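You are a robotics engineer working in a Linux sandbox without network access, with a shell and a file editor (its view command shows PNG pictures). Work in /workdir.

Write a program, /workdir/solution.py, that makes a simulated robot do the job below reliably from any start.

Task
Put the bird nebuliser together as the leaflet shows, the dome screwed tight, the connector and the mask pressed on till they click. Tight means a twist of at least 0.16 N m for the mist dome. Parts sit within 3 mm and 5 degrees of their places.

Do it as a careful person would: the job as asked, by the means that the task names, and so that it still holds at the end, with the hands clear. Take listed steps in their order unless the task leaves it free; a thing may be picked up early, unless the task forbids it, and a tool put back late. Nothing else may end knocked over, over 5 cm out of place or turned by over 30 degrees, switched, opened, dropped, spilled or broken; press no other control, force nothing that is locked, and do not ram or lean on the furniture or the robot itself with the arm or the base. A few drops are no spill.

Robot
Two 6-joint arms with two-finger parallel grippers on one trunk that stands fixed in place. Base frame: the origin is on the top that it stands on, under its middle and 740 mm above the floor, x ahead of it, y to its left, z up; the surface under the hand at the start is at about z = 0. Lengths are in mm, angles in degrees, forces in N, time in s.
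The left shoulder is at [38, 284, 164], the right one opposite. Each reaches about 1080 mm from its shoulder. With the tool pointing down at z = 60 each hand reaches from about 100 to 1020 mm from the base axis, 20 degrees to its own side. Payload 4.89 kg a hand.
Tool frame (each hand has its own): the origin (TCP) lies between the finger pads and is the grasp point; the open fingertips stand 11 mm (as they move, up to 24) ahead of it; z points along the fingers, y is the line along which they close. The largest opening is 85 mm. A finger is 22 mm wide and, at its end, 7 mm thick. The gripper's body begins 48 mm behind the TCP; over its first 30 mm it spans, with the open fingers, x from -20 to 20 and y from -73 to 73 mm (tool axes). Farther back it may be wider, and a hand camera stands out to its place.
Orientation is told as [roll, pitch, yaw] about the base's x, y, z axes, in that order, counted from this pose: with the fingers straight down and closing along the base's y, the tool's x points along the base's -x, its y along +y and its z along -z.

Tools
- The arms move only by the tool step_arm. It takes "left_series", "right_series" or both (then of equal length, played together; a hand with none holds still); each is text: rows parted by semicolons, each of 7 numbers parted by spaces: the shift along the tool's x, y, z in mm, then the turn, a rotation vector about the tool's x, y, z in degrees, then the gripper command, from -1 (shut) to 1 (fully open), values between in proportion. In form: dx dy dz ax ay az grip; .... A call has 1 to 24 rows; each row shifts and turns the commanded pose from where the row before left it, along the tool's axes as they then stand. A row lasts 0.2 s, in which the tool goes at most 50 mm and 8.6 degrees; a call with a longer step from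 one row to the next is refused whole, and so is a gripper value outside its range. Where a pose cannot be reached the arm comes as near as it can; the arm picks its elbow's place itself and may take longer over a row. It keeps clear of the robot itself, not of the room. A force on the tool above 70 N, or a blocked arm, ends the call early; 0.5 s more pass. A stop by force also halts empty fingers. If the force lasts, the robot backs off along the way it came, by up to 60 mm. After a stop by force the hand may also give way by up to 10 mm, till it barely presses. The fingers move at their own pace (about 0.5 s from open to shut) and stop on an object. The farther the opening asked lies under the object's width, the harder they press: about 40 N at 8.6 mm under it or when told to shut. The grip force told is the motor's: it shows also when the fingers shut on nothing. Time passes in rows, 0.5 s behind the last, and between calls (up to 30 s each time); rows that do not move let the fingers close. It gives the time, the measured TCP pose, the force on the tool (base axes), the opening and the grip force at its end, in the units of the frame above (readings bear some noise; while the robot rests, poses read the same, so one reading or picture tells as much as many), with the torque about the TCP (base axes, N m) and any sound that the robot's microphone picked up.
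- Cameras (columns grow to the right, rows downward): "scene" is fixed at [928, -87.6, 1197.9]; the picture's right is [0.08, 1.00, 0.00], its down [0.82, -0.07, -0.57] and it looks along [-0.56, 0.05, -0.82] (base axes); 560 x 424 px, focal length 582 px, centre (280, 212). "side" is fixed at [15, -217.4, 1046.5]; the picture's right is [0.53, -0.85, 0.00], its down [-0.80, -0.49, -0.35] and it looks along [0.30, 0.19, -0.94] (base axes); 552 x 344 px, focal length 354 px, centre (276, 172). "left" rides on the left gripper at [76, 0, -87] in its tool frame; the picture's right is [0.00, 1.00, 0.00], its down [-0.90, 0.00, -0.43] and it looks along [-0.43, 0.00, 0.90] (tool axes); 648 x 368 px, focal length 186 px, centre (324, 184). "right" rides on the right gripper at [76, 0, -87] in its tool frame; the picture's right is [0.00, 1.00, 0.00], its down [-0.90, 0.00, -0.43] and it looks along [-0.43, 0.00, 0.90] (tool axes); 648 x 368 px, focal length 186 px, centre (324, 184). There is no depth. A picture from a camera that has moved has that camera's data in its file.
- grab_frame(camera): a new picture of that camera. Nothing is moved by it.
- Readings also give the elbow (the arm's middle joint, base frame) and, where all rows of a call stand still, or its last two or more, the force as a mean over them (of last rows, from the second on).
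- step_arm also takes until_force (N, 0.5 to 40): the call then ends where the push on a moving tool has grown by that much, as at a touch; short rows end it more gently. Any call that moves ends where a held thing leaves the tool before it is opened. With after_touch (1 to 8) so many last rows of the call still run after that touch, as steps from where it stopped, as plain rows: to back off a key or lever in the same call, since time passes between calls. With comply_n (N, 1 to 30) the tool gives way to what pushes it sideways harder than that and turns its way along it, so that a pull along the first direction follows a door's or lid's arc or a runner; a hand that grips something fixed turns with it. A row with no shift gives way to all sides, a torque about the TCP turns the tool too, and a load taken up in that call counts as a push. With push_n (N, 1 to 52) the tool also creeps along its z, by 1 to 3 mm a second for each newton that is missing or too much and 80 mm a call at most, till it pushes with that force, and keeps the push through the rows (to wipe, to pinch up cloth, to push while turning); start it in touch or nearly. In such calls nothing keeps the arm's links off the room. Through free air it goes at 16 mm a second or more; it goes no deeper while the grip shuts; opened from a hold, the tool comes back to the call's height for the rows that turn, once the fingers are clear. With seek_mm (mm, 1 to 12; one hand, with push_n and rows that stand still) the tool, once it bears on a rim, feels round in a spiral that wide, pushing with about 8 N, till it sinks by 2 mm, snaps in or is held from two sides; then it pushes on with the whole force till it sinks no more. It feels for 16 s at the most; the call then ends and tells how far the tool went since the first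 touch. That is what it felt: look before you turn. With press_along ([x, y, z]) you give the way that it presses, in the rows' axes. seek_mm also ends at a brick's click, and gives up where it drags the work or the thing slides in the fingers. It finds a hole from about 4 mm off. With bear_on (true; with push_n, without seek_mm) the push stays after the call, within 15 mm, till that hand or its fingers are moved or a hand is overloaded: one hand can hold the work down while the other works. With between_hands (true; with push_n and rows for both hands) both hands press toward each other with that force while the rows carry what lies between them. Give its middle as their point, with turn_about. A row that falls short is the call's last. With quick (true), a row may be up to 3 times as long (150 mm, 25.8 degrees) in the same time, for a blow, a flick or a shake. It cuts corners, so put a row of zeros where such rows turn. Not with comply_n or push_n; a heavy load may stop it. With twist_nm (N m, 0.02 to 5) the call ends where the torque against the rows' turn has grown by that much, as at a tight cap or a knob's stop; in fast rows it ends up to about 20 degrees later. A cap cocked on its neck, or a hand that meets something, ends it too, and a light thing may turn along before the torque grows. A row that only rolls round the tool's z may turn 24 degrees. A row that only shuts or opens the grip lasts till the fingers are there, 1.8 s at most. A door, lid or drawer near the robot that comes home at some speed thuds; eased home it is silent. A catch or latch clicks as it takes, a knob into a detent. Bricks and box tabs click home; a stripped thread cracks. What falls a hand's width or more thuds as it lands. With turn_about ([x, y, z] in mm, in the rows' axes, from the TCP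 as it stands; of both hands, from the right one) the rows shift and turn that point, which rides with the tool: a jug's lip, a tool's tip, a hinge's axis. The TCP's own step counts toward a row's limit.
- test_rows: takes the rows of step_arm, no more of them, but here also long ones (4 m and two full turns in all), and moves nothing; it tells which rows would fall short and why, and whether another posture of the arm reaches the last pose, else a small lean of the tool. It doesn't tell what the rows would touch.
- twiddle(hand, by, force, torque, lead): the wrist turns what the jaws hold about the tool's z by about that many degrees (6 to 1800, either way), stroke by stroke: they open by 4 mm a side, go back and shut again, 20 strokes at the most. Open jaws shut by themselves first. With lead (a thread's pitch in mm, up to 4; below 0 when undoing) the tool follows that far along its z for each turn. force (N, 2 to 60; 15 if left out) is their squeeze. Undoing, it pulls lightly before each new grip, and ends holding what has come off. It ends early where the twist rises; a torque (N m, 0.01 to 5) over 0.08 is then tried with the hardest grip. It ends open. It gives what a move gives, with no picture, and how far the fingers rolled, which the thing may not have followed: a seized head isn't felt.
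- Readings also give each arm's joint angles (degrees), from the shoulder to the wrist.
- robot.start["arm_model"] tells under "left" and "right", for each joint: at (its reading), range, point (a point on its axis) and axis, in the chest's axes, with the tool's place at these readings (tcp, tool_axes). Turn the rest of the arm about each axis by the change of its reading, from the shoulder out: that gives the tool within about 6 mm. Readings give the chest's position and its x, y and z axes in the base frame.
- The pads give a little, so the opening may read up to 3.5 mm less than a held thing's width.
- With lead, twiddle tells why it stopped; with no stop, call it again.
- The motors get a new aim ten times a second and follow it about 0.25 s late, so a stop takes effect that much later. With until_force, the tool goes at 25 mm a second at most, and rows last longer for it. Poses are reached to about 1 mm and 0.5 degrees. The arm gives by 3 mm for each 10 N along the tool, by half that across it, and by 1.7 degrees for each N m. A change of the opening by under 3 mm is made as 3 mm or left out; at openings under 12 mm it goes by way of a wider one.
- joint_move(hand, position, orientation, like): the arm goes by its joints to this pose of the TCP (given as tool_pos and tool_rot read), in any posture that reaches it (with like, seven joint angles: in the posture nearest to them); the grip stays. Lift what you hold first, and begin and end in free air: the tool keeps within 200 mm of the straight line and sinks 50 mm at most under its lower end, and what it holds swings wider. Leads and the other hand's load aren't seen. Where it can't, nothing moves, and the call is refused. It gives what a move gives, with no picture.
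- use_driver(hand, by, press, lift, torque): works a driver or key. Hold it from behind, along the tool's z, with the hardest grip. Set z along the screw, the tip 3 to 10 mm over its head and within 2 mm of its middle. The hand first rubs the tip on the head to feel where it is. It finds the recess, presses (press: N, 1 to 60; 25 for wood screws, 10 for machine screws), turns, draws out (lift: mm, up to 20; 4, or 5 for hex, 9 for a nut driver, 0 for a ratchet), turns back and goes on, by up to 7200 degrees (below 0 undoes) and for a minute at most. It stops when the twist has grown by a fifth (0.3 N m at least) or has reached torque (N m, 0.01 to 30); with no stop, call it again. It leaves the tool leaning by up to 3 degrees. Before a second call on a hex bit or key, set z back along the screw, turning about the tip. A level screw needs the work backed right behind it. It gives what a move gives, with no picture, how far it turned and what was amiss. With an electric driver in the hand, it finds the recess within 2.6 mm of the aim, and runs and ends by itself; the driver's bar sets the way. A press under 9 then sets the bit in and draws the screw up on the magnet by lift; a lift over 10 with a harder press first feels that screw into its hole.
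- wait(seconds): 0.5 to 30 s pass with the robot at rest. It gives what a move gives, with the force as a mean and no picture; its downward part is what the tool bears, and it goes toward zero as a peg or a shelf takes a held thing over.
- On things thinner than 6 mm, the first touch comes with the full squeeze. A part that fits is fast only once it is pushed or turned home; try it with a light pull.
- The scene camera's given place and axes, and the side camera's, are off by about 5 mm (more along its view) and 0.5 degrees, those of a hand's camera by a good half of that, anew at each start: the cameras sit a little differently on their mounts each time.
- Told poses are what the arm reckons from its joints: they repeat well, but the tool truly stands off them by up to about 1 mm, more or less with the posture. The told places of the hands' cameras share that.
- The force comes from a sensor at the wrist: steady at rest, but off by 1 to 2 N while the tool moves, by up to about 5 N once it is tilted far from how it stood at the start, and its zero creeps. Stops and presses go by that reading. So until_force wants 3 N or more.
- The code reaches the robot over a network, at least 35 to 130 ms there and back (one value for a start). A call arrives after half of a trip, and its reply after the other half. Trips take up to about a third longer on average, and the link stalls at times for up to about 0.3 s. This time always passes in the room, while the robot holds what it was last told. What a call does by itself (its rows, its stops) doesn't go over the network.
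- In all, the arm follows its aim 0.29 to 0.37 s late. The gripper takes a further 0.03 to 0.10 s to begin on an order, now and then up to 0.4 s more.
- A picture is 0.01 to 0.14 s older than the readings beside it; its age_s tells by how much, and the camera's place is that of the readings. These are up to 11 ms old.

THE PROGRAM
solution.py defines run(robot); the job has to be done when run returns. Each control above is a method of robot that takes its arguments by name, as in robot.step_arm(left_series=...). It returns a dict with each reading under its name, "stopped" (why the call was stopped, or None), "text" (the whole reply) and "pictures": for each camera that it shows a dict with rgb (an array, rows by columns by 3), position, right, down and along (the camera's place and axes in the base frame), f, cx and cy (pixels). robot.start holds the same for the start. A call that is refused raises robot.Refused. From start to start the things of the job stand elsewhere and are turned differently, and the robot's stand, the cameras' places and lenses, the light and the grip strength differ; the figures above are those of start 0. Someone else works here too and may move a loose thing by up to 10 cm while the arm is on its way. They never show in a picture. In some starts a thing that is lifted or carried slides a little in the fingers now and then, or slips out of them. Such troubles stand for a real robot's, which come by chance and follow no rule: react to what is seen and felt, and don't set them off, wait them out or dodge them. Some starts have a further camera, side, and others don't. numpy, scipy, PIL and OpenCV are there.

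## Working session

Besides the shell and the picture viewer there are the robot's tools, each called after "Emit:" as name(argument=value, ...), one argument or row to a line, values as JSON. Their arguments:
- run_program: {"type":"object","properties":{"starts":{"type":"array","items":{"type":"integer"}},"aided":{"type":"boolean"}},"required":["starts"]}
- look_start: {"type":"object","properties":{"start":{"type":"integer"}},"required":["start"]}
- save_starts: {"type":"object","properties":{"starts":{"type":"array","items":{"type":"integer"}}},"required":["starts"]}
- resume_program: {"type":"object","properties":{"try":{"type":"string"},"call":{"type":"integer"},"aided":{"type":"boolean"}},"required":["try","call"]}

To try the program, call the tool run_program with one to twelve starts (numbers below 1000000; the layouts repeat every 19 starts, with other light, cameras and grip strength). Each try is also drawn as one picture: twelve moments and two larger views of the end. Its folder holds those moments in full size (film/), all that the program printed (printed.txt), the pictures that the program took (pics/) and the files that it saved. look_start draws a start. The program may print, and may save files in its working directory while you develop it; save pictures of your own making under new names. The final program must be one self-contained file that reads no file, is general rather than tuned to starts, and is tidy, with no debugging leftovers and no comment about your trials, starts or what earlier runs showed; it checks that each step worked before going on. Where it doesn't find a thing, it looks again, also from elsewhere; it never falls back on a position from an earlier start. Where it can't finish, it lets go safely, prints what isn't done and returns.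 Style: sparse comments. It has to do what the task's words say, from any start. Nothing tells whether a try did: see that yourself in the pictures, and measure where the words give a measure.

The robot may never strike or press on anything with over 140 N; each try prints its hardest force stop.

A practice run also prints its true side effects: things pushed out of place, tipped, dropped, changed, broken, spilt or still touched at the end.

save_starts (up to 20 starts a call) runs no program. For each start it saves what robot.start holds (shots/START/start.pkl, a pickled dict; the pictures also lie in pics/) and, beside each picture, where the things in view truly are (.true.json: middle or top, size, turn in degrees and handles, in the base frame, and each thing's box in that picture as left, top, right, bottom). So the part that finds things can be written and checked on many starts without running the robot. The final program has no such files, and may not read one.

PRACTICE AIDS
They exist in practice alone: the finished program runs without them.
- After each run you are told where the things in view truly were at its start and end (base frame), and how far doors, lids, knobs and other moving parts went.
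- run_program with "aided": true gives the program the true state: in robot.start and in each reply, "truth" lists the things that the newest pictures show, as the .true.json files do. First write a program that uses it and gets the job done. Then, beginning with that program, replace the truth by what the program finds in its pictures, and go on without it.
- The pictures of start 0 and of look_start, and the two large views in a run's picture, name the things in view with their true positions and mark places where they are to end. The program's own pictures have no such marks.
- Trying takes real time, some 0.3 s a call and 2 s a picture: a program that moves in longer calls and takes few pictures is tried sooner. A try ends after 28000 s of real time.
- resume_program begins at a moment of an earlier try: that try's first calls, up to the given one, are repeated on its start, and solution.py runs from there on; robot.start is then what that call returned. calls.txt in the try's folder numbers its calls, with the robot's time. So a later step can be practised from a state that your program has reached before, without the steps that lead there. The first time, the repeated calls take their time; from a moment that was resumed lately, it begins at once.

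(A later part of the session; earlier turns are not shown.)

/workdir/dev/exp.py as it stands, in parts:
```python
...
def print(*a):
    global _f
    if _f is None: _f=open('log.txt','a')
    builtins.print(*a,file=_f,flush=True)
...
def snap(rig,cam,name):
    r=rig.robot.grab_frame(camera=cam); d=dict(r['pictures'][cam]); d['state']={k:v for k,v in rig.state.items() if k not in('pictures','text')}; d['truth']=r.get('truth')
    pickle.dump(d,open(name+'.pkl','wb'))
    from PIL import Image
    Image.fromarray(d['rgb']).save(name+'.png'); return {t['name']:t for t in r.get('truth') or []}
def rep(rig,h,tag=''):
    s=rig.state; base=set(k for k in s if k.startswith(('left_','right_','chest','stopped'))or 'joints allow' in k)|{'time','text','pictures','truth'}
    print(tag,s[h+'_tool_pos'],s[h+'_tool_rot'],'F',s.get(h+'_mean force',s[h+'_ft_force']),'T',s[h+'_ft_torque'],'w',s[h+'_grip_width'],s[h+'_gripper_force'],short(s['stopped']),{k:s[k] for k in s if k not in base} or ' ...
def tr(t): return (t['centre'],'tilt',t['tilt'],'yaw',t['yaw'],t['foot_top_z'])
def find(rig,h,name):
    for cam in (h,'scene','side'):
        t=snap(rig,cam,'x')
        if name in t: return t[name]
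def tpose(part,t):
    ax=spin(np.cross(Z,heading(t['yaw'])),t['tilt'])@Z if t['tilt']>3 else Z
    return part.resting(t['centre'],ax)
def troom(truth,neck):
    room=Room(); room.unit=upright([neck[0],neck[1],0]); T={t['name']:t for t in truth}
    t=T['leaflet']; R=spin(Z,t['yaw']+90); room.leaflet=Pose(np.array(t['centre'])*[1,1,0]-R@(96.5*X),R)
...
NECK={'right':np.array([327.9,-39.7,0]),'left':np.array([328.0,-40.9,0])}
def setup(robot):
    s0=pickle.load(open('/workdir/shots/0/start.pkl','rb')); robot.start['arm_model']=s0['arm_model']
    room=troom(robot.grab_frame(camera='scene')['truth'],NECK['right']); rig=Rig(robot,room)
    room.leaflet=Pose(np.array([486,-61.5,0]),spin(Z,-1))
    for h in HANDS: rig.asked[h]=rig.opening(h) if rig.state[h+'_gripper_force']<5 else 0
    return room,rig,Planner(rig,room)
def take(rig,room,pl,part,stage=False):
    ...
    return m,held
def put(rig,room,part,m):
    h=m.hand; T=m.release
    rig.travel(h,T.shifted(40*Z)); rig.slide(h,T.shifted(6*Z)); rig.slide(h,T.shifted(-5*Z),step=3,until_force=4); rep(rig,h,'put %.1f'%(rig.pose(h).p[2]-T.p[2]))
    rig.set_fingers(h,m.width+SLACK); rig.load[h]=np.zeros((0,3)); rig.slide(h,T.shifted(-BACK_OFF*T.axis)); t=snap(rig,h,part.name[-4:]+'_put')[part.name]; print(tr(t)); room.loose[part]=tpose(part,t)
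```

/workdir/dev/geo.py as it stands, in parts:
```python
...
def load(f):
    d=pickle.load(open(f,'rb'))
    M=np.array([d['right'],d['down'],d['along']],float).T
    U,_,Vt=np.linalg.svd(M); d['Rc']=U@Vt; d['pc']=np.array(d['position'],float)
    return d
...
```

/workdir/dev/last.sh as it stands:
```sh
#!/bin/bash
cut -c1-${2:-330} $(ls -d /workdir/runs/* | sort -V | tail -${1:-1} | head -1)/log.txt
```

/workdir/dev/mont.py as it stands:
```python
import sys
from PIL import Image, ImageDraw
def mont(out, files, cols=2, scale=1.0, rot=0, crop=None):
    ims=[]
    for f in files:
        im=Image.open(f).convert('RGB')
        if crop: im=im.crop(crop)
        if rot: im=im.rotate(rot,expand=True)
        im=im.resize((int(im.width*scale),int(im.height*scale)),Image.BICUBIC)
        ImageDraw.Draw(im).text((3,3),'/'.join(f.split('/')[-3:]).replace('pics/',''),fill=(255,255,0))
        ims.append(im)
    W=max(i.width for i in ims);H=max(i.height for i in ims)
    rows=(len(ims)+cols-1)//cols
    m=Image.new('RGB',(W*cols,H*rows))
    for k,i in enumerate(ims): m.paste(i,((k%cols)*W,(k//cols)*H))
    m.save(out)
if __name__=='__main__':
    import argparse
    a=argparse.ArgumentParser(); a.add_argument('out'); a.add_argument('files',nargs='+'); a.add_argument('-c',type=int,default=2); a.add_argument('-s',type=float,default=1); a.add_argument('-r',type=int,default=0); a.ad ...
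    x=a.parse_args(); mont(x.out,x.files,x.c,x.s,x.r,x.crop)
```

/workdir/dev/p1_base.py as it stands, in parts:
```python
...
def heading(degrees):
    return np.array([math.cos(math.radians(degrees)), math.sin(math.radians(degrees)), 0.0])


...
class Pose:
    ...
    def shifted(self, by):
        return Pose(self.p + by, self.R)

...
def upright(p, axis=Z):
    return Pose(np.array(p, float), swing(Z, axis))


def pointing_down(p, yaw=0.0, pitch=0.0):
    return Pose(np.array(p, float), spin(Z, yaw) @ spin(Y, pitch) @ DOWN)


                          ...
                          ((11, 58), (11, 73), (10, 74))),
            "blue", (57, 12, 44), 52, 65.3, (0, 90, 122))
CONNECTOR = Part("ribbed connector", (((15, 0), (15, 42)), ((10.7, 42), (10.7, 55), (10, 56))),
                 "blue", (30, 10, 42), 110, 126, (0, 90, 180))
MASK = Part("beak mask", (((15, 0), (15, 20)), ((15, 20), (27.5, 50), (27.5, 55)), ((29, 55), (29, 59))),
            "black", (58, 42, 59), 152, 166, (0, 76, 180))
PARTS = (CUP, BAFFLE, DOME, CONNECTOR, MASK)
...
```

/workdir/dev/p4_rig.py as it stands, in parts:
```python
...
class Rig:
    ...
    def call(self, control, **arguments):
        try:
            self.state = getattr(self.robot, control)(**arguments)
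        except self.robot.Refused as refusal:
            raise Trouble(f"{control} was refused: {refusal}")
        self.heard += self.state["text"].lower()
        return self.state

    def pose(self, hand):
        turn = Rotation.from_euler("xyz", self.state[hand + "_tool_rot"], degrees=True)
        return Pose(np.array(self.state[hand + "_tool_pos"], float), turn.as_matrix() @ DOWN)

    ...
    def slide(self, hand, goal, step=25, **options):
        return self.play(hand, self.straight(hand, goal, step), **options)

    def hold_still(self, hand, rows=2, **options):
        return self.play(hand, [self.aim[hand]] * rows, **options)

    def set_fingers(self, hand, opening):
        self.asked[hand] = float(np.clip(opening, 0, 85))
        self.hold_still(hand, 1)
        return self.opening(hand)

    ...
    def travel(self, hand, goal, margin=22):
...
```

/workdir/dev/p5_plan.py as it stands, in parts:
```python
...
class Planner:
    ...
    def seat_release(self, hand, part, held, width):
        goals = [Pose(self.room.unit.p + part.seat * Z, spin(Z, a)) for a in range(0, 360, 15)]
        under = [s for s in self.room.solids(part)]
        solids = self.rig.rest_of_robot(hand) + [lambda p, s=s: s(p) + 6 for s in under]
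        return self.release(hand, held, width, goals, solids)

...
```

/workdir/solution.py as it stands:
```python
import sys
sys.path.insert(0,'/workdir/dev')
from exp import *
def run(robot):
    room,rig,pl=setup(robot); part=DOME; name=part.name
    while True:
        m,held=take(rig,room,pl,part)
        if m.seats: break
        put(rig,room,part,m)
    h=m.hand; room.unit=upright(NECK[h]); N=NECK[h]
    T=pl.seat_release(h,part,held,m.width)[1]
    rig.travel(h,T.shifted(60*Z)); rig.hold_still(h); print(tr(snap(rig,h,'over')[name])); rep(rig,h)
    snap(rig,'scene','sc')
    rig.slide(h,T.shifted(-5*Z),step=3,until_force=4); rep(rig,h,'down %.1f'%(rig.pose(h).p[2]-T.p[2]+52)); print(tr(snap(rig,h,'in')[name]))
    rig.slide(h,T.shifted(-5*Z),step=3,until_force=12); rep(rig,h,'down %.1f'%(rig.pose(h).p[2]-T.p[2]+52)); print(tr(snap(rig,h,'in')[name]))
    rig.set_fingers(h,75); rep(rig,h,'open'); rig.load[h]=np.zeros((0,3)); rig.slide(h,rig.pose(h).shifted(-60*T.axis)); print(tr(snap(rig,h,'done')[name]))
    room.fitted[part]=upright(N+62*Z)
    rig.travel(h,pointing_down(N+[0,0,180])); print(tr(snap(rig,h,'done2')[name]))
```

```bash
cd /workdir; python3 - <<'EOF'
s=open('dev/exp.py').read()
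s=s.replace('''def tpose(part,t):
    ax=''','''EXP={}
def tpose(part,t):
    if part in EXP and t['tilt']>3:
        t=dict(t); t['yaw']=max((t['yaw']+90*k for k in range(4)),key=lambda a:heading(a)@EXP[part])
    ax=''')
s=s.replace("def put(rig,room,part,m):\n    h=m.hand; T=m.release","def put(rig,room,part,m,held):\n    h=m.hand; T=m.release; EXP[part]=(T@held).axis")
open('dev/exp.py','w').write(s)
EOF
sed -i 's/put(rig,room,part,m)/put(rig,room,part,m,held)/' solution.py
```

```text
(no output)
```

Emit:
resume_program(
  try="009_start0",
  call=116,
  aided=true,
)

```text
start 0: the program ran to its end; ended at 174 s after 45 calls; force stops 0; side effects: none; picture: runs/012_start0/film.png
truly, at the start (base frame, mm): medicine cup middle [428.0, 89.0, 16.0], turned 155.0 degrees; mist baffle middle [244.0, -172.0, 13.0], turned 22.0 degrees; mist dome middle [127.0, -14.0, 29.0], turned 129.0 degrees; ribbed connector middle [307.0, 281.0, 15.0], turned 25.0 degrees; beak mask middle [410.0, -330.0, 30.0], turned -117.0 degrees; leaflet middle [582.0, -63.0, 133.0], turned -91.0 degrees
truly, at the end (base frame, mm): medicine cup middle [328.0, -40.0, 66.0], turned 154.0 degrees; mist baffle middle [329.0, -40.0, 88.0], turned 22.0 degrees; mist dome middle [328.0, -40.0, 100.0], turned -127.0 degrees; ribbed connector middle [307.0, 281.0, 15.0], turned 25.0 degrees; beak mask middle [410.0, -330.0, 30.0], turned -117.0 degrees; leaflet middle [582.0, -63.0, 133.0], turned -91.0 degrees
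```

```bash
/workdir/dev/last.sh; cd /workdir; tail -1 runs/012*/calls.txt; cd runs/012*; python3 ../../dev/mont.py ../../tmp/c.png dome_pre1.png dome_at1.png dome_lift1.png over.png in.png done.png done2.png sc.png -c 4 -s 1.2 --crop 124 20 524 340
```

```text
plan 4.2 right False [-0.16  0.2  -0.97] [ 131. -125.   40.] [ 0.22  0.13 -0.97]
grip [133.5, -21.9, 40.6] [0.1, -14.8, 129.0] F [0.74, 1.09, 0.87] T [-0.17, 0.07, 0.01] w 56.7 39.7  
([127.0, -14.0, 83.0], 'tilt', 90, 'yaw', -13.0, [54.0, 112.0])
put 0.5 [131.8, -124.7, 40.8] [0.2, -14.9, 30.0] F [0.3, 1.1, 0.0] T [-0.12, 0.0, -0.05] w 56.7 39.5 UF 
([142.0, -123.0, 29.0], 'tilt', 90, 'yaw', -60.0, [-3.0, 60.0])
plan 1.1 right True [-0.61 -0.35 -0.71] [323. -44.  86.] [ 0.5   0.5  -0.71]
grip [139.4, -124.5, 35.4] [-0.1, 44.9, 29.7] F [1.61, 0.48, 1.84] T [0.07, 0.06, -0.02] w 56.3 39.2  
([142.0, -123.0, 83.0], 'tilt', 90, 'yaw', -56.0, [52.0, 115.0])
([328.0, -40.0, 149.0], 'tilt', 0, 'yaw', -128.0, [112.0, 186.0])
 [323.2, -44.7, 146.3] [0.6, -45.2, 44.5] F [0.02, 1.39, -1.94] T [-0.02, -0.16, -0.1] w 56.3 39.5  
down 62.6 [323.0, -45.1, 96.6] [0.5, -45.3, 44.5] F [4.3, 2.1, -11.6] T [-0.06, -0.2, -0.05] w 56.3 38.7 UF 
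([328.0, -40.0, 100.0], 'tilt', 0, 'yaw', -128.0, [62.0, 137.0])
down 62.6 [323.0, -45.0, 96.6] [0.4, -45.3, 44.6] F [-1.6, -3.7, -5.6] T [-0.36, 0.14, -0.07] w 56.3 39.3 UF 
([328.0, -40.0, 100.0], 'tilt', 0, 'yaw', -128.0, [63.0, 137.0])
open [323.1, -45.0, 96.6] [0.3, -45.4, 44.6] F [0.43, 1.31, -1.61] T [0.0, -0.12, -0.07] w 75.2 0.1  
([328.0, -40.0, 100.0], 'tilt', 0, 'yaw', -127.0, [63.0, 137.0])
([328.0, -40.0, 100.0], 'tilt', 0, 'yaw', -127.0, [63.0, 137.0])
161 173.9 s grab_frame
```

View /workdir/tmp/c.png

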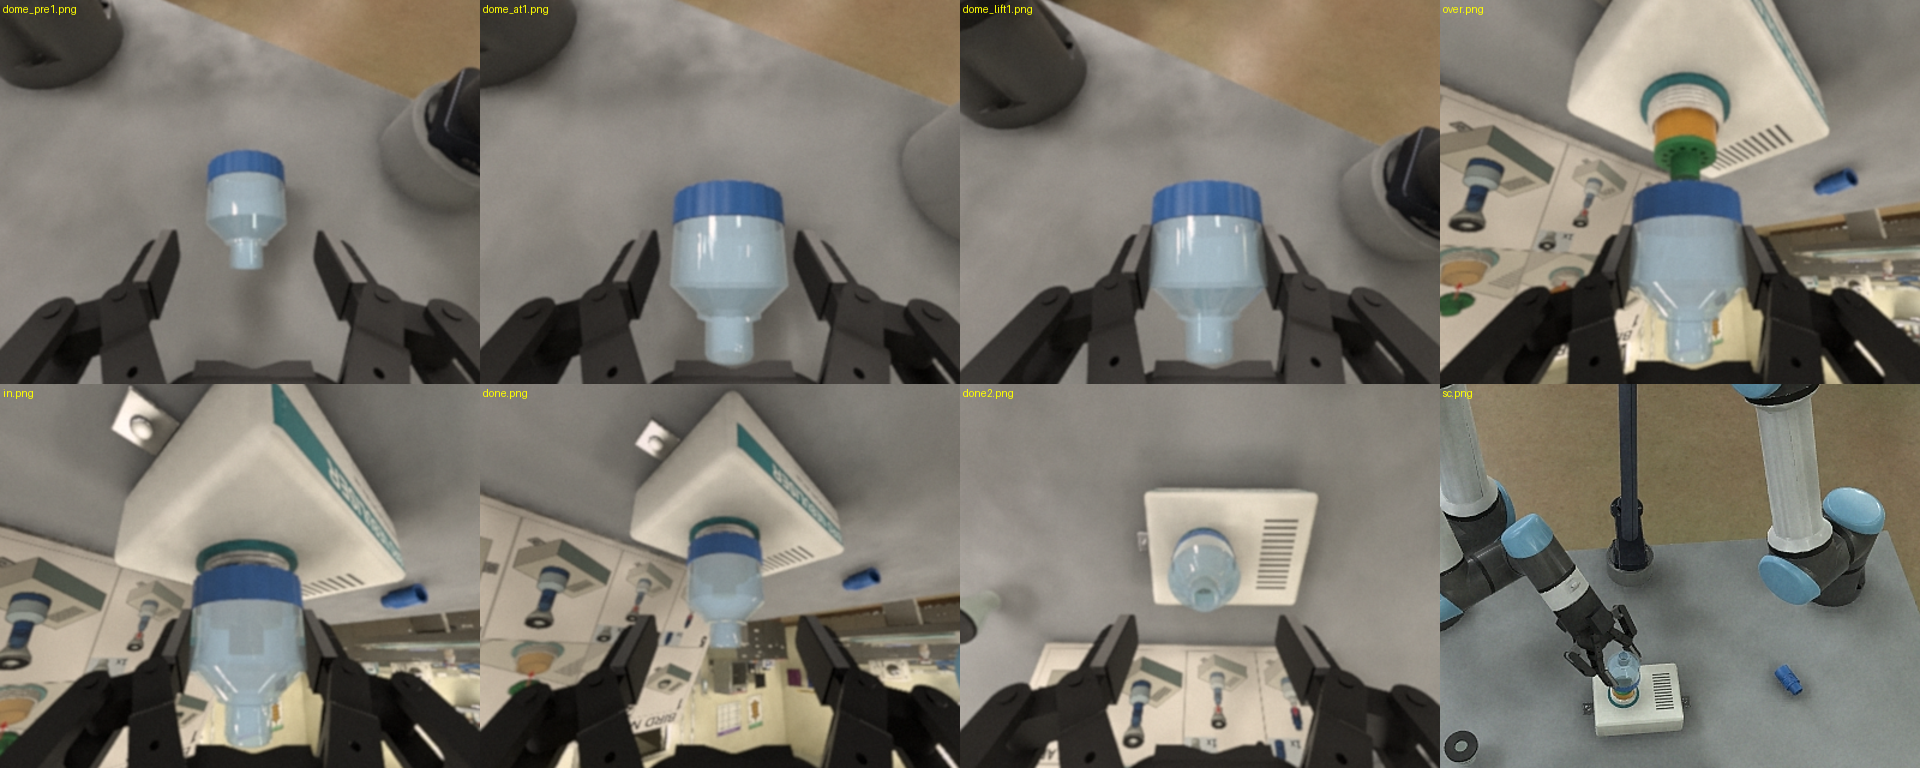

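```bash
cd /workdir; cat > solution.py <<'EOF'
import sys
sys.path.insert(0,'/workdir/dev')
from exp import *
def run(robot):
    room,rig,pl=setup(robot); part=DOME; name=part.name; h='right'; N=NECK[h]
    rig.set_fingers(h,75)
    rig.slide(h,pointing_down(N+[0,0,100])); rep(rig,h)
    for i in range(8):
        rig.call('twiddle',hand=h,by=270,force=20,torque=0.25,lead=3); rep(rig,h,'tw'); print(tr(snap(rig,h,'tw%d'%i)[name]))
        if i==0: print(rig.state['text'][:600].split('time:')[0], rig.state['text'][-300:])
EOF
```

```text
(no output)
```

Emit:
resume_program(
  try="012_start0",
  call=161,
  aided=true,
)

```text
start 0: the program ran to its end; ended at 322 s after 19 calls; force stops 0; side effects: none; picture: runs/013_start0/film.png
truly, at the start (base frame, mm): medicine cup middle [428.0, 89.0, 16.0], turned 155.0 degrees; mist baffle middle [244.0, -172.0, 13.0], turned 22.0 degrees; mist dome middle [127.0, -14.0, 29.0], turned 129.0 degrees; ribbed connector middle [307.0, 281.0, 15.0], turned 25.0 degrees; beak mask middle [410.0, -330.0, 30.0], turned -117.0 degrees; leaflet middle [582.0, -63.0, 133.0], turned -91.0 degrees
truly, at the end (base frame, mm): medicine cup middle [328.0, -40.0, 66.0], turned 154.0 degrees; mist baffle middle [329.0, -40.0, 88.0], turned 22.0 degrees; mist dome middle [328.0, -40.0, 91.0], turned -126.0 degrees; ribbed connector middle [307.0, 281.0, 15.0], turned 25.0 degrees; beak mask middle [410.0, -330.0, 30.0], turned -117.0 degrees; leaflet middle [582.0, -63.0, 133.0], turned -91.0 degrees
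```

```bash
/workdir/dev/last.sh 1 700; tail -17 /workdir/runs/013*/calls.txt | grep twid
```

```text
 [327.3, -39.5, 99.7] [-0.2, 0.2, -0.2] F [0.6, 1.0, 0.3] T [-0.12, 0.11, -0.03] w 75.2 0.0  
tw [328.1, -39.6, 97.3] [-0.2, -0.1, -89.9] F [0.26, 0.48, 0.3] T [-0.07, 0.05, -0.01] w 70.3 0.1  {'fingers rolled': 270.0, 'strokes': 3}
([328.0, -40.0, 97.0], 'tilt', 0, 'yaw', -36.0, [60.0, 134.0])
  [-0.07, 0.05, -0.01]
right_grip_width: 70.3
right_gripper_force: 0.1
right_joint angles: [38.1, 5.7, 0.0, 123.4, 128.9, 90.0, 128.0]
right_elbow: [89.0, -389.0, 587.1]
chest position: [-0.1, 0.0, 164.0]
chest axes: [[1.0, 0.0, 0.0], [0.0, 1.0, 0.0], [0.0, 0.0, 1.0]]
fingers rolled: 270.0
strokes: 3
tw [327.7, -40.0, 95.1] [0.9, 0.0, 0.3] F [-0.35, 0.87, 0.13] T [-0.11, -0.05, -0.01] w 70.3 0.1  {'fingers rolled': 270.0, 'strokes': 3}
([328.0, -40.0, 95.0], 'tilt', 0, 'yaw', 54.0, [58.0, 132.0])
tw [329.0, -40.4, 93.3] [0.7, 0.8, -90.0] F [-0.2, 0.7, 0.25] T [-0.04, 0.01, -0.03] w 70.3 0.0  {'fingers rolled': 270.0, 'strokes': 3}
([328.0, -40.0, 93.0], 'tilt', 0, 'yaw', 144.0, [56.0, 130.0])
tw [328.3, -39.9, 91.4] [-0.1, -1.0, 3.0] F [0.22, 0.38, 0.46] T [-0.06, 0.08, -0.02] w 70.3 0.2 the twist at the wrist rose to the torque asked for {'fingers rolled': 222.0, 'strokes': 4}
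([328.0, -40.0, 91.0], 'tilt', 0, 'yaw', -124.0, [54.0, 128.0])
tw [328.3, -39.9, 91.9] [-0.1, -1.0, 0.7] F [-0.41, 0.36, 0.32] T [-0.05, 0.0, -0.01] w 70.0 0.1 the twist at the wrist rose to the torque asked for {'fingers rolled': 1.0, 'strokes': 2}
([328.0, -40.0, 91.0], 'tilt', 0, 'yaw', -126.0, [54.0, 128.0])
tw [328.6, -39.8, 92.4] [0.0, -1.0, -1.9] F [0.27, 0.14, 0.66] T [0.01, 0.03, -0.02] w 70.0 0.0 the twist at the wrist rose to the torque asked for {'fingers rolled': 1.0, 'strokes': 2}
([328.0, -40.0, 91.0], 'tilt', 0, 'yaw', -126.0, [54.0, 128.0])
tw [328.4, -39.8, 92.8] [-0.1, -0.9, -4.9] F [-0.63, 0.3, 0.0] T [-0.02, -0.06, -0.03] w 70.0 0.0 the twist at the wrist rose to the torque asked for {'fingers rolled': 0.0, 'strokes': 2}
([328.0, -40.0, 91.0], 'tilt', 0, 'yaw', -127.0, [54.0, 128.0])
tw [328.9, -39.7, 93.1] [-0.2, -1.0, -6.5] F [-0.2, 0.56, 0.29] T [-0.08, -0.02, -0.04] w 69.6 0.1 the twist at the wrist rose to the torque asked for {'fingers rolled': 1.0, 'strokes': 2}
([328.0, -40.0, 91.0], 'tilt', 0, 'yaw', -126.0, [54.0, 128.0])
165 194.7 s twiddle
167 221.5 s twiddle
169 240.5 s twiddle
171 275.5 s twiddle
173 287.0 s twiddle
175 298.8 s twiddle
177 310.4 s twiddle
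179 322.0 s twiddle
```

```bash
cd /workdir; cat > solution.py <<'EOF'
import sys
sys.path.insert(0,'/workdir/dev')
from exp import *
def run(robot):
    room,rig,pl=setup(robot); part=DOME; name=part.name; h='right'; N=NECK[h]
    T=pointing_down(N+[0,0,91.4],0); rig.slide(h,T)
    rig.call('wait',seconds=1); rep(rig,h,'open')
    rig.set_fingers(h,0); rep(rig,h,'grip')
    for a in [5,15,25,20,15,12,10,8,6,4,2,0,-1,-2]:
        rig.slide(h,pointing_down(T.p,a)); rig.hold_still(h,2); print(a,rig.state[h+'_tool_rot'][2],rig.state[h+'_ft_torque'],rig.state[h+'_ft_force'],find(rig,h,name)['yaw'])
        if rig.state[h+'_ft_torque'][2]>0.27: break
    rig.set_fingers(h,75); print(tr(find(rig,h,name)))
    rig.slide(h,T.shifted(80*Z)); room.fitted[DOME]=upright(N+54*Z)
    part=CONNECTOR; name=part.name
    while True:
        m,held=take(rig,room,pl,part)
        if m.seats: break
        put(rig,room,part,m,held)
    h=m.hand; room.unit=upright(NECK[h]); N=NECK[h]
    T=pl.seat_release(h,part,held,m.width)[1]
    rig.travel(h,T.shifted(40*Z)); rig.hold_still(h); print(tr(snap(rig,h,'over')[name])); rep(rig,h)
    for f in (4,10,20,30,40):
        rig.slide(h,T.shifted(-15*Z),step=2,until_force=f); rep(rig,h,'down %d %.1f'%(f,rig.pose(h).p[2]-T.p[2]+110)); print(tr(snap(rig,h,'in%d'%f)[name]))
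    rig.set_fingers(h,46); rep(rig,h,'open'); rig.load[h]=np.zeros((0,3)); rig.slide(h,rig.pose(h).shifted(-60*T.axis)); print(tr(snap(rig,h,'done')[name]))
EOF
```

```text
(no output)
```

Emit:
resume_program(
  try="013_start0",
  call=172,
  aided=true,
)

```text
start 0: the program ran to its end; ended at 346 s after 77 calls; force stops 0; side effects: none; picture: runs/014_start0/film.png
truly, at the start (base frame, mm): medicine cup middle [428.0, 89.0, 16.0], turned 155.0 degrees; mist baffle middle [244.0, -172.0, 13.0], turned 22.0 degrees; mist dome middle [127.0, -14.0, 29.0], turned 129.0 degrees; ribbed connector middle [307.0, 281.0, 15.0], turned 25.0 degrees; beak mask middle [410.0, -330.0, 30.0], turned -117.0 degrees; leaflet middle [582.0, -63.0, 133.0], turned -91.0 degrees
truly, at the end (base frame, mm): mist dome middle [328.0, -40.0, 91.0], turned -126.0 degrees; ribbed connector middle [328.0, -40.0, 140.0], turned -140.0 degrees; beak mask middle [410.0, -330.0, 30.0], turned -117.0 degrees; leaflet middle [582.0, -63.0, 133.0], turned -91.0 degrees
```

```bash
/workdir/dev/last.sh 1 400; tail -22 /workdir/runs/014*/calls.txt | tr '\n' ';'
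```

```text
open [328.2, -40.1, 91.3] [0.0, 0.1, -0.3] F [0.4, 1.17, 0.36] T [-0.18, 0.06, -0.01] w 70.3 0.1  
grip [328.2, -40.1, 91.5] [0.1, 0.1, -0.3] F [0.55, 0.83, 0.49] T [-0.15, 0.11, -0.01] w 56.0 40.0  
5 4.4 [0.04, 0.05, -0.28] [0.2, -3.5, 1.3] -120.0
15 15.0 [-0.06, 0.03, -0.16] [2.9, -3.1, 0.6] -109.0
25 25.1 [-0.13, 0.03, -0.03] [3.1, -2.6, 0.3] -99.0
20 20.2 [0.18, 0.22, 0.08] [3.2, -3.9, -0.1] -104.0
15 15.4 [0.0, 0.07, 0.12] [2.9, -3.9, 0.5] -109.0
12 12.4 [-0.01, 0.04, 0.16] [2.9, -3.9, 0.1] -112.0
10 10.3 [0.0, 0.1, 0.18] [2.5, -4.6, 2.9] -114.0
8 8.2 [0.0, -0.14, 0.19] [2.1, -4.7, 3.2] -116.0
6 6.1 [0.04, -0.13, 0.19] [5.0, -8.4, 2.5] -118.0
4 4.1 [0.1, -0.27, 0.2] [4.1, -9.3, 2.5] -120.0
2 1.6 [-0.31, -0.24, 0.04] [6.0, -6.7, 0.4] -122.0
0 -0.1 [-0.07, -0.21, 0.21] [5.5, -6.8, 0.7] -124.0
-1 -1.0 [0.0, -0.23, 0.24] [5.2, -7.4, 0.2] -125.0
-2 -2.2 [0.05, -0.22, 0.26] [5.3, -7.8, 0.0] -126.0
([328.0, -40.0, 91.0], 'tilt', 0, 'yaw', -126.0, [54.0, 128.0])
plan 1.6 right True [-0.52 -0.24 -0.82] [317. -49. 145.] [ 0.63  0.53 -0.57]
grip [314.1, 283.9, 29.0] [0.1, 34.9, 25.1] F [1.02, 0.24, 1.51] T [0.03, 0.03, 0.0] w 30.1 39.6  
([307.0, 281.0, 70.0], 'tilt', 90, 'yaw', 63.0, [55.0, 85.0])
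([329.0, -40.0, 179.0], 'tilt', 1, 'yaw', -140.0, [151.0, 207.0])
 [318.5, -48.4, 186.5] [-0.5, -54.8, 40.8] F [-0.21, 0.69, -2.35] T [0.15, -0.33, -0.03] w 30.1 39.4  
down 4 125.7 [318.4, -48.6, 161.4] [0.1, -55.1, 40.3] F [-0.3, 1.2, -1.7] T [0.03, -0.25, -0.09] w 30.1 39.4 UF 
([329.0, -40.0, 154.0], 'tilt', 0, 'yaw', -140.0, [126.0, 182.0])
down 10 119.2 [317.7, -48.9, 154.9] [0.4, -55.0, 40.1] F [-3.2, 1.2, -6.8] T [0.01, -0.05, -0.03] w 30.1 39.7 UF 
([328.0, -40.0, 147.0], 'tilt', 0, 'yaw', -140.0, [119.0, 175.0])
down 20 115.9 [317.5, -49.0, 151.6] [0.1, -55.7, 40.1] F [-1.7, 2.7, -3.0] T [0.1, -0.21, -0.06] w 30.1 39.2 UF 
([328.0, -40.0, 144.0], 'tilt', 1, 'yaw', -140.0, [116.0, 173.0])
down 30 111.0 [317.4, -48.7, 146.7] [0.1, -55.3, 39.9] F [-1.6, 0.1, -5.0] T [-0.07, -0.13, -0.08] w 30.1 39.4 UF {'heard': 'snap'}
([328.0, -40.0, 140.0], 'tilt', 0, 'yaw', -140.0, [112.0, 168.0])
down 40 110.6 [317.7, -48.6, 146.3] [-0.1, -55.4, 40.3] F [-3.0, 3.1, 4.9] T [0.28, -0.53, -0.02] w 30.1 40.0 UF 
([328.0, -40.0, 140.0], 'tilt', 0, 'yaw', -140.0, [112.0, 168.0])
open [317.6, -48.5, 146.3] [-0.3, -55.4, 40.4] F [-1.21, 0.78, -1.48] T [0.08, -0.31, -0.11] w 45.8 0.1  
([328.0, -40.0, 140.0], 'tilt', 0, 'yaw', -140.0, [112.0, 168.0])
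228 319.4 s grab_frame;229 319.6 s grab_frame;230 321.3 s step_arm;231 322.6 s step_arm;232 322.6 s grab_frame;233 323.0 s test_rows;234 328.3 s step_arm;235 329.3 s step_arm;236 329.4 s grab_frame;237 333.1 s step_arm;238 333.1 s grab_frame;239 335.1 s step_arm;240 335.1 s grab_frame;241 337.6 s step_arm;242 337.6 s grab_frame;243 340.2 s step_arm;244 340.3 s grab_frame;245 342.4 s step_arm;246 342.4 s grab_frame;247 344.4 s step_arm;248 345.7 s step_arm;249 345.8 s grab_frame;
```

```bash
cd /workdir; sed -i 's/(57, 12, 44), 52, 65.3/(57, 12, 44), 54, 62.6/; s/(30, 10, 42), 110, 126/(30, 10, 42), 112, 128/; s/(58, 42, 59), 152, 166/(58, 42, 59), 154, 168/' dev/p1_base.py; cat > solution.py <<'EOF'
import sys
sys.path.insert(0,'/workdir/dev')
from exp import *
def run(robot):
    room,rig,pl=setup(robot)
    part=MASK; name=part.name
    while True:
        m,held=take(rig,room,pl,part)
        if m.seats: break
        put(rig,room,part,m,held)
    h=m.hand; room.unit=upright(NECK[h]); N=NECK[h]
    T=pl.seat_release(h,part,held,m.width)[1]
    rig.travel(h,T.shifted(40*Z)); rig.hold_still(h); print(tr(snap(rig,h,'over')[name])); rep(rig,h)
    for off in (3,2,1,0):
        rig.slide(h,T.shifted(20*Z+off*Y)); rig.slide(h,T.shifted(off*Y-5*Z),step=2,until_force=4); rep(rig,h,'off %d %.1f'%(off,rig.pose(h).p[2]-T.p[2]+154)); print(tr(snap(rig,h,'x')[name])); 
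        if off: rig.slide(h,T.shifted(20*Z+off*Y))
    for f in (6,12,20,30,40):
        rig.hold_still(h,3,push_n=f,press_along=(rig.pose(h).R.T@-Z).tolist()); rep(rig,h,'push %d %.1f'%(f,rig.pose(h).p[2]-T.p[2]+154)); print(tr(snap(rig,h,'in%d'%f)[name]))
    rig.set_fingers(h,76); rep(rig,h,'open'); rig.load[h]=np.zeros((0,3)); rig.slide(h,rig.pose(h).shifted(-60*T.axis)); print(tr(snap(rig,h,'done')[name]))
    snap(rig,'scene','sc')
EOF
```

```text
(no output)
```

Emit:
resume_program(
  try="014_start0",
  call=249,
  aided=true,
)

```text
start 0: the program ran to its end; ended at 389 s after 45 calls; force stops 0; side effects: none; picture: runs/015_start0/film.png
truly, at the start (base frame, mm): medicine cup middle [428.0, 89.0, 16.0], turned 155.0 degrees; mist baffle middle [244.0, -172.0, 13.0], turned 22.0 degrees; mist dome middle [127.0, -14.0, 29.0], turned 129.0 degrees; ribbed connector middle [307.0, 281.0, 15.0], turned 25.0 degrees; beak mask middle [410.0, -330.0, 30.0], turned -117.0 degrees; leaflet middle [582.0, -63.0, 133.0], turned -91.0 degrees
truly, at the end (base frame, mm): mist dome middle [328.0, -40.0, 91.0], turned -126.0 degrees; ribbed connector middle [328.0, -40.0, 140.0], turned -140.0 degrees; beak mask middle [328.0, -40.0, 181.0], turned -72.0 degrees; leaflet middle [582.0, -63.0, 133.0], turned -91.0 degrees
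```

```bash
/workdir/dev/last.sh 1 400; cd /workdir; cat > solution.py <<'EOF'
import sys
sys.path.insert(0,'/workdir/dev')
from exp import *
def run(robot):
    room,rig,pl=setup(robot); part=DOME; name=part.name; h='right'; N=NECK[h]
    for t in (0.3,0.35,0.4,0.5,0.6,0.8,1.0,1.3):
        rig.slide(h,pointing_down(N+[0,0,91.4],0))
        rig.call('twiddle',hand=h,by=90,force=20,torque=t,lead=3); rep(rig,h,'tw %s'%t); print(tr(snap(rig,h,'x')[name]))
        if 'heard' in rig.state: break
EOF
```

```text
plan 1.8 right True [ 0.  0. -1.] [328. -40. 216.] [ 0.  0. -1.]
grip [411.3, -329.6, 62.8] [0.0, -0.1, 0.0] F [0.09, 0.76, 1.15] T [-0.11, 0.02, 0.0] w 57.7 39.8  
([409.0, -330.0, 84.0], 'tilt', 0, 'yaw', -117.0, [54.0, 113.0])
([327.0, -40.0, 222.0], 'tilt', 0, 'yaw', -72.0, [193.0, 252.0])
 [327.4, -39.1, 255.5] [-0.1, -0.3, 45.3] F [0.2, 0.26, 0.35] T [-0.01, 0.03, 0.0] w 57.7 39.4  
off 3 167.2 [328.0, -35.7, 230.0] [-0.1, -0.1, 45.2] F [-0.5, 0.9, 0.7] T [-0.06, -0.08, -0.02] w 57.7 40.1 UF 
([327.0, -37.0, 197.0], 'tilt', 1, 'yaw', -72.0, [167.0, 227.0])
off 2 164.8 [329.5, -37.0, 227.6] [-0.2, 0.0, 44.7] F [0.7, -0.2, -0.1] T [-0.17, 0.03, 0.0] w 57.7 39.9 UF 
([328.0, -39.0, 194.0], 'tilt', 2, 'yaw', -72.0, [164.0, 225.0])
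off 1 158.8 [328.9, -37.2, 221.6] [-0.3, -0.1, 45.2] F [1.4, -0.4, 0.1] T [-0.13, -0.02, -0.01] w 57.7 39.6 UF 
([328.0, -39.0, 188.0], 'tilt', 2, 'yaw', -72.0, [158.0, 219.0])
off 0 153.9 [328.5, -38.2, 216.7] [0.3, -0.2, 45.2] F [1.2, 1.1, 1.9] T [-0.11, 0.02, 0.0] w 57.7 39.5 UF 
([327.0, -39.0, 183.0], 'tilt', 1, 'yaw', -72.0, [153.0, 214.0])
push 6 153.5 [328.7, -38.0, 216.3] [0.3, -0.3, 45.2] F [0.55, 0.66, 4.76] T [-0.04, -0.03, -0.01] w 57.7 39.6  
([328.0, -39.0, 183.0], 'tilt', 1, 'yaw', -72.0, [153.0, 213.0])
push 12 152.8 [328.4, -37.7, 215.6] [0.0, -0.4, 45.2] F [1.15, 0.55, 8.98] T [-0.23, -0.07, 0.0] w 57.7 39.7  
([328.0, -39.0, 183.0], 'tilt', 1, 'yaw', -72.0, [153.0, 213.0])
push 20 152.4 [329.1, -38.0, 215.2] [0.1, -0.4, 45.2] F [0.42, -0.06, 17.53] T [-0.21, 0.01, 0.02] w 57.7 39.8  
([328.0, -39.0, 182.0], 'tilt', 1, 'yaw', -72.0, [152.0, 212.0])
push 30 151.1 [329.4, -38.0, 213.9] [0.2, -0.6, 45.2] F [-1.36, -2.85, 26.38] T [-0.16, -0.01, -0.03] w 57.7 39.5  {'heard': 'snap'}
([328.0, -39.0, 181.0], 'tilt', 1, 'yaw', -72.0, [151.0, 211.0])
push 40 144.9 [329.5, -37.7, 207.7] [0.2, -0.4, 44.9] F [-1.1, -2.34, 28.85] T [-0.12, 0.02, -0.09] w 57.7 39.9  
([328.0, -39.0, 181.0], 'tilt', 1, 'yaw', -72.0, [151.0, 211.0])
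open [329.5, -37.8, 207.6] [0.2, -0.4, 44.9] F [0.02, 0.85, 0.86] T [-0.14, 0.0, -0.01] w 75.9 0.0  
([328.0, -40.0, 181.0], 'tilt', 0, 'yaw', -72.0, [152.0, 211.0])
```

Emit:
resume_program(
  try="013_start0",
  call=172,
  aided=true,
)

```text
start 0: the program ran to its end; ended at 379 s after 25 calls; force stops 0; side effects: none; picture: runs/016_start0/film.png
truly, at the start (base frame, mm): medicine cup middle [428.0, 89.0, 16.0], turned 155.0 degrees; mist baffle middle [244.0, -172.0, 13.0], turned 22.0 degrees; mist dome middle [127.0, -14.0, 29.0], turned 129.0 degrees; ribbed connector middle [307.0, 281.0, 15.0], turned 25.0 degrees; beak mask middle [410.0, -330.0, 30.0], turned -117.0 degrees; leaflet middle [582.0, -63.0, 133.0], turned -91.0 degrees
truly, at the end (base frame, mm): mist dome middle [328.0, -40.0, 91.0], turned -126.0 degrees; ribbed connector middle [307.0, 281.0, 15.0], turned 25.0 degrees; beak mask middle [410.0, -330.0, 30.0], turned -117.0 degrees; leaflet middle [582.0, -63.0, 133.0], turned -91.0 degrees
```

```bash
/workdir/dev/last.sh 1 400
```

```text
tw 0.3 [326.7, -39.7, 91.8] [-0.1, 0.1, -6.5] F [-0.38, 0.28, 0.51] T [-0.01, -0.01, -0.02] w 69.6 0.1 the twist at the wrist rose to the torque asked for {'fingers rolled': 1.0, 'strokes': 2}
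([328.0, -40.0, 91.0], 'tilt', 0, 'yaw', -127.0, [54.0, 128.0])
tw 0.35 [327.6, -39.8, 91.9] [-0.1, 0.2, -9.8] F [0.13, 0.82, 0.32] T [-0.13, 0.02, -0.02] w 69.6 0.1 the twist at the wrist rose to the torque asked for {'fingers rolled': 1.0, 'strokes': 2}
([328.0, -40.0, 91.0], 'tilt', 0, 'yaw', -127.0, [54.0, 128.0])
tw 0.4 [327.8, -39.8, 92.2] [-0.1, 0.3, -13.9] F [-0.48, 1.31, 0.25] T [-0.16, -0.06, -0.02] w 70.7 0.1 the twist at the wrist rose to the torque asked for {'fingers rolled': 1.0, 'strokes': 2}
([328.0, -40.0, 91.0], 'tilt', 0, 'yaw', -127.0, [54.0, 128.0])
tw 0.5 [328.5, -40.0, 92.7] [-0.1, 0.4, -17.8] F [0.05, 0.79, 0.6] T [-0.09, -0.04, -0.02] w 70.7 0.1 the twist at the wrist rose to the torque asked for {'fingers rolled': 0.0, 'strokes': 2}
([328.0, -40.0, 91.0], 'tilt', 0, 'yaw', -125.0, [54.0, 128.0])
tw 0.6 [328.7, -40.6, 93.4] [0.0, 0.3, -25.1] F [0.32, -0.2, 0.14] T [0.04, 0.01, -0.01] w 71.0 0.0 the twist at the wrist rose to the torque asked for {'fingers rolled': 6.0, 'strokes': 2}
([328.0, -40.0, 91.0], 'tilt', 0, 'yaw', -126.0, [54.0, 128.0])
tw 0.8 [328.4, -40.1, 93.4] [-0.1, 0.5, -33.0] F [0.14, 1.02, 0.52] T [-0.09, 0.02, -0.01] w 70.0 0.1 the twist at the wrist rose to the torque asked for {'fingers rolled': 6.0, 'strokes': 2}
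([328.0, -40.0, 91.0], 'tilt', 0, 'yaw', -124.0, [54.0, 128.0])
tw 1.0 [328.2, -40.2, 93.8] [-0.2, 0.5, -37.7] F [-0.13, 0.53, 0.2] T [-0.03, -0.02, 0.0] w 70.7 0.0 the twist at the wrist rose to the torque asked for {'fingers rolled': 5.0, 'strokes': 2}
([328.0, -40.0, 91.0], 'tilt', 0, 'yaw', -125.0, [54.0, 128.0])
tw 1.3 [327.6, -40.2, 94.3] [-0.3, 0.4, -51.4] F [-0.47, 1.28, 0.73] T [-0.12, -0.03, -0.02] w 70.7 0.0 the twist at the wrist rose to the torque asked for {'fingers rolled': 7.0, 'strokes': 2}
([328.0, -40.0, 91.0], 'tilt', 0, 'yaw', -126.0, [54.0, 128.0])
```

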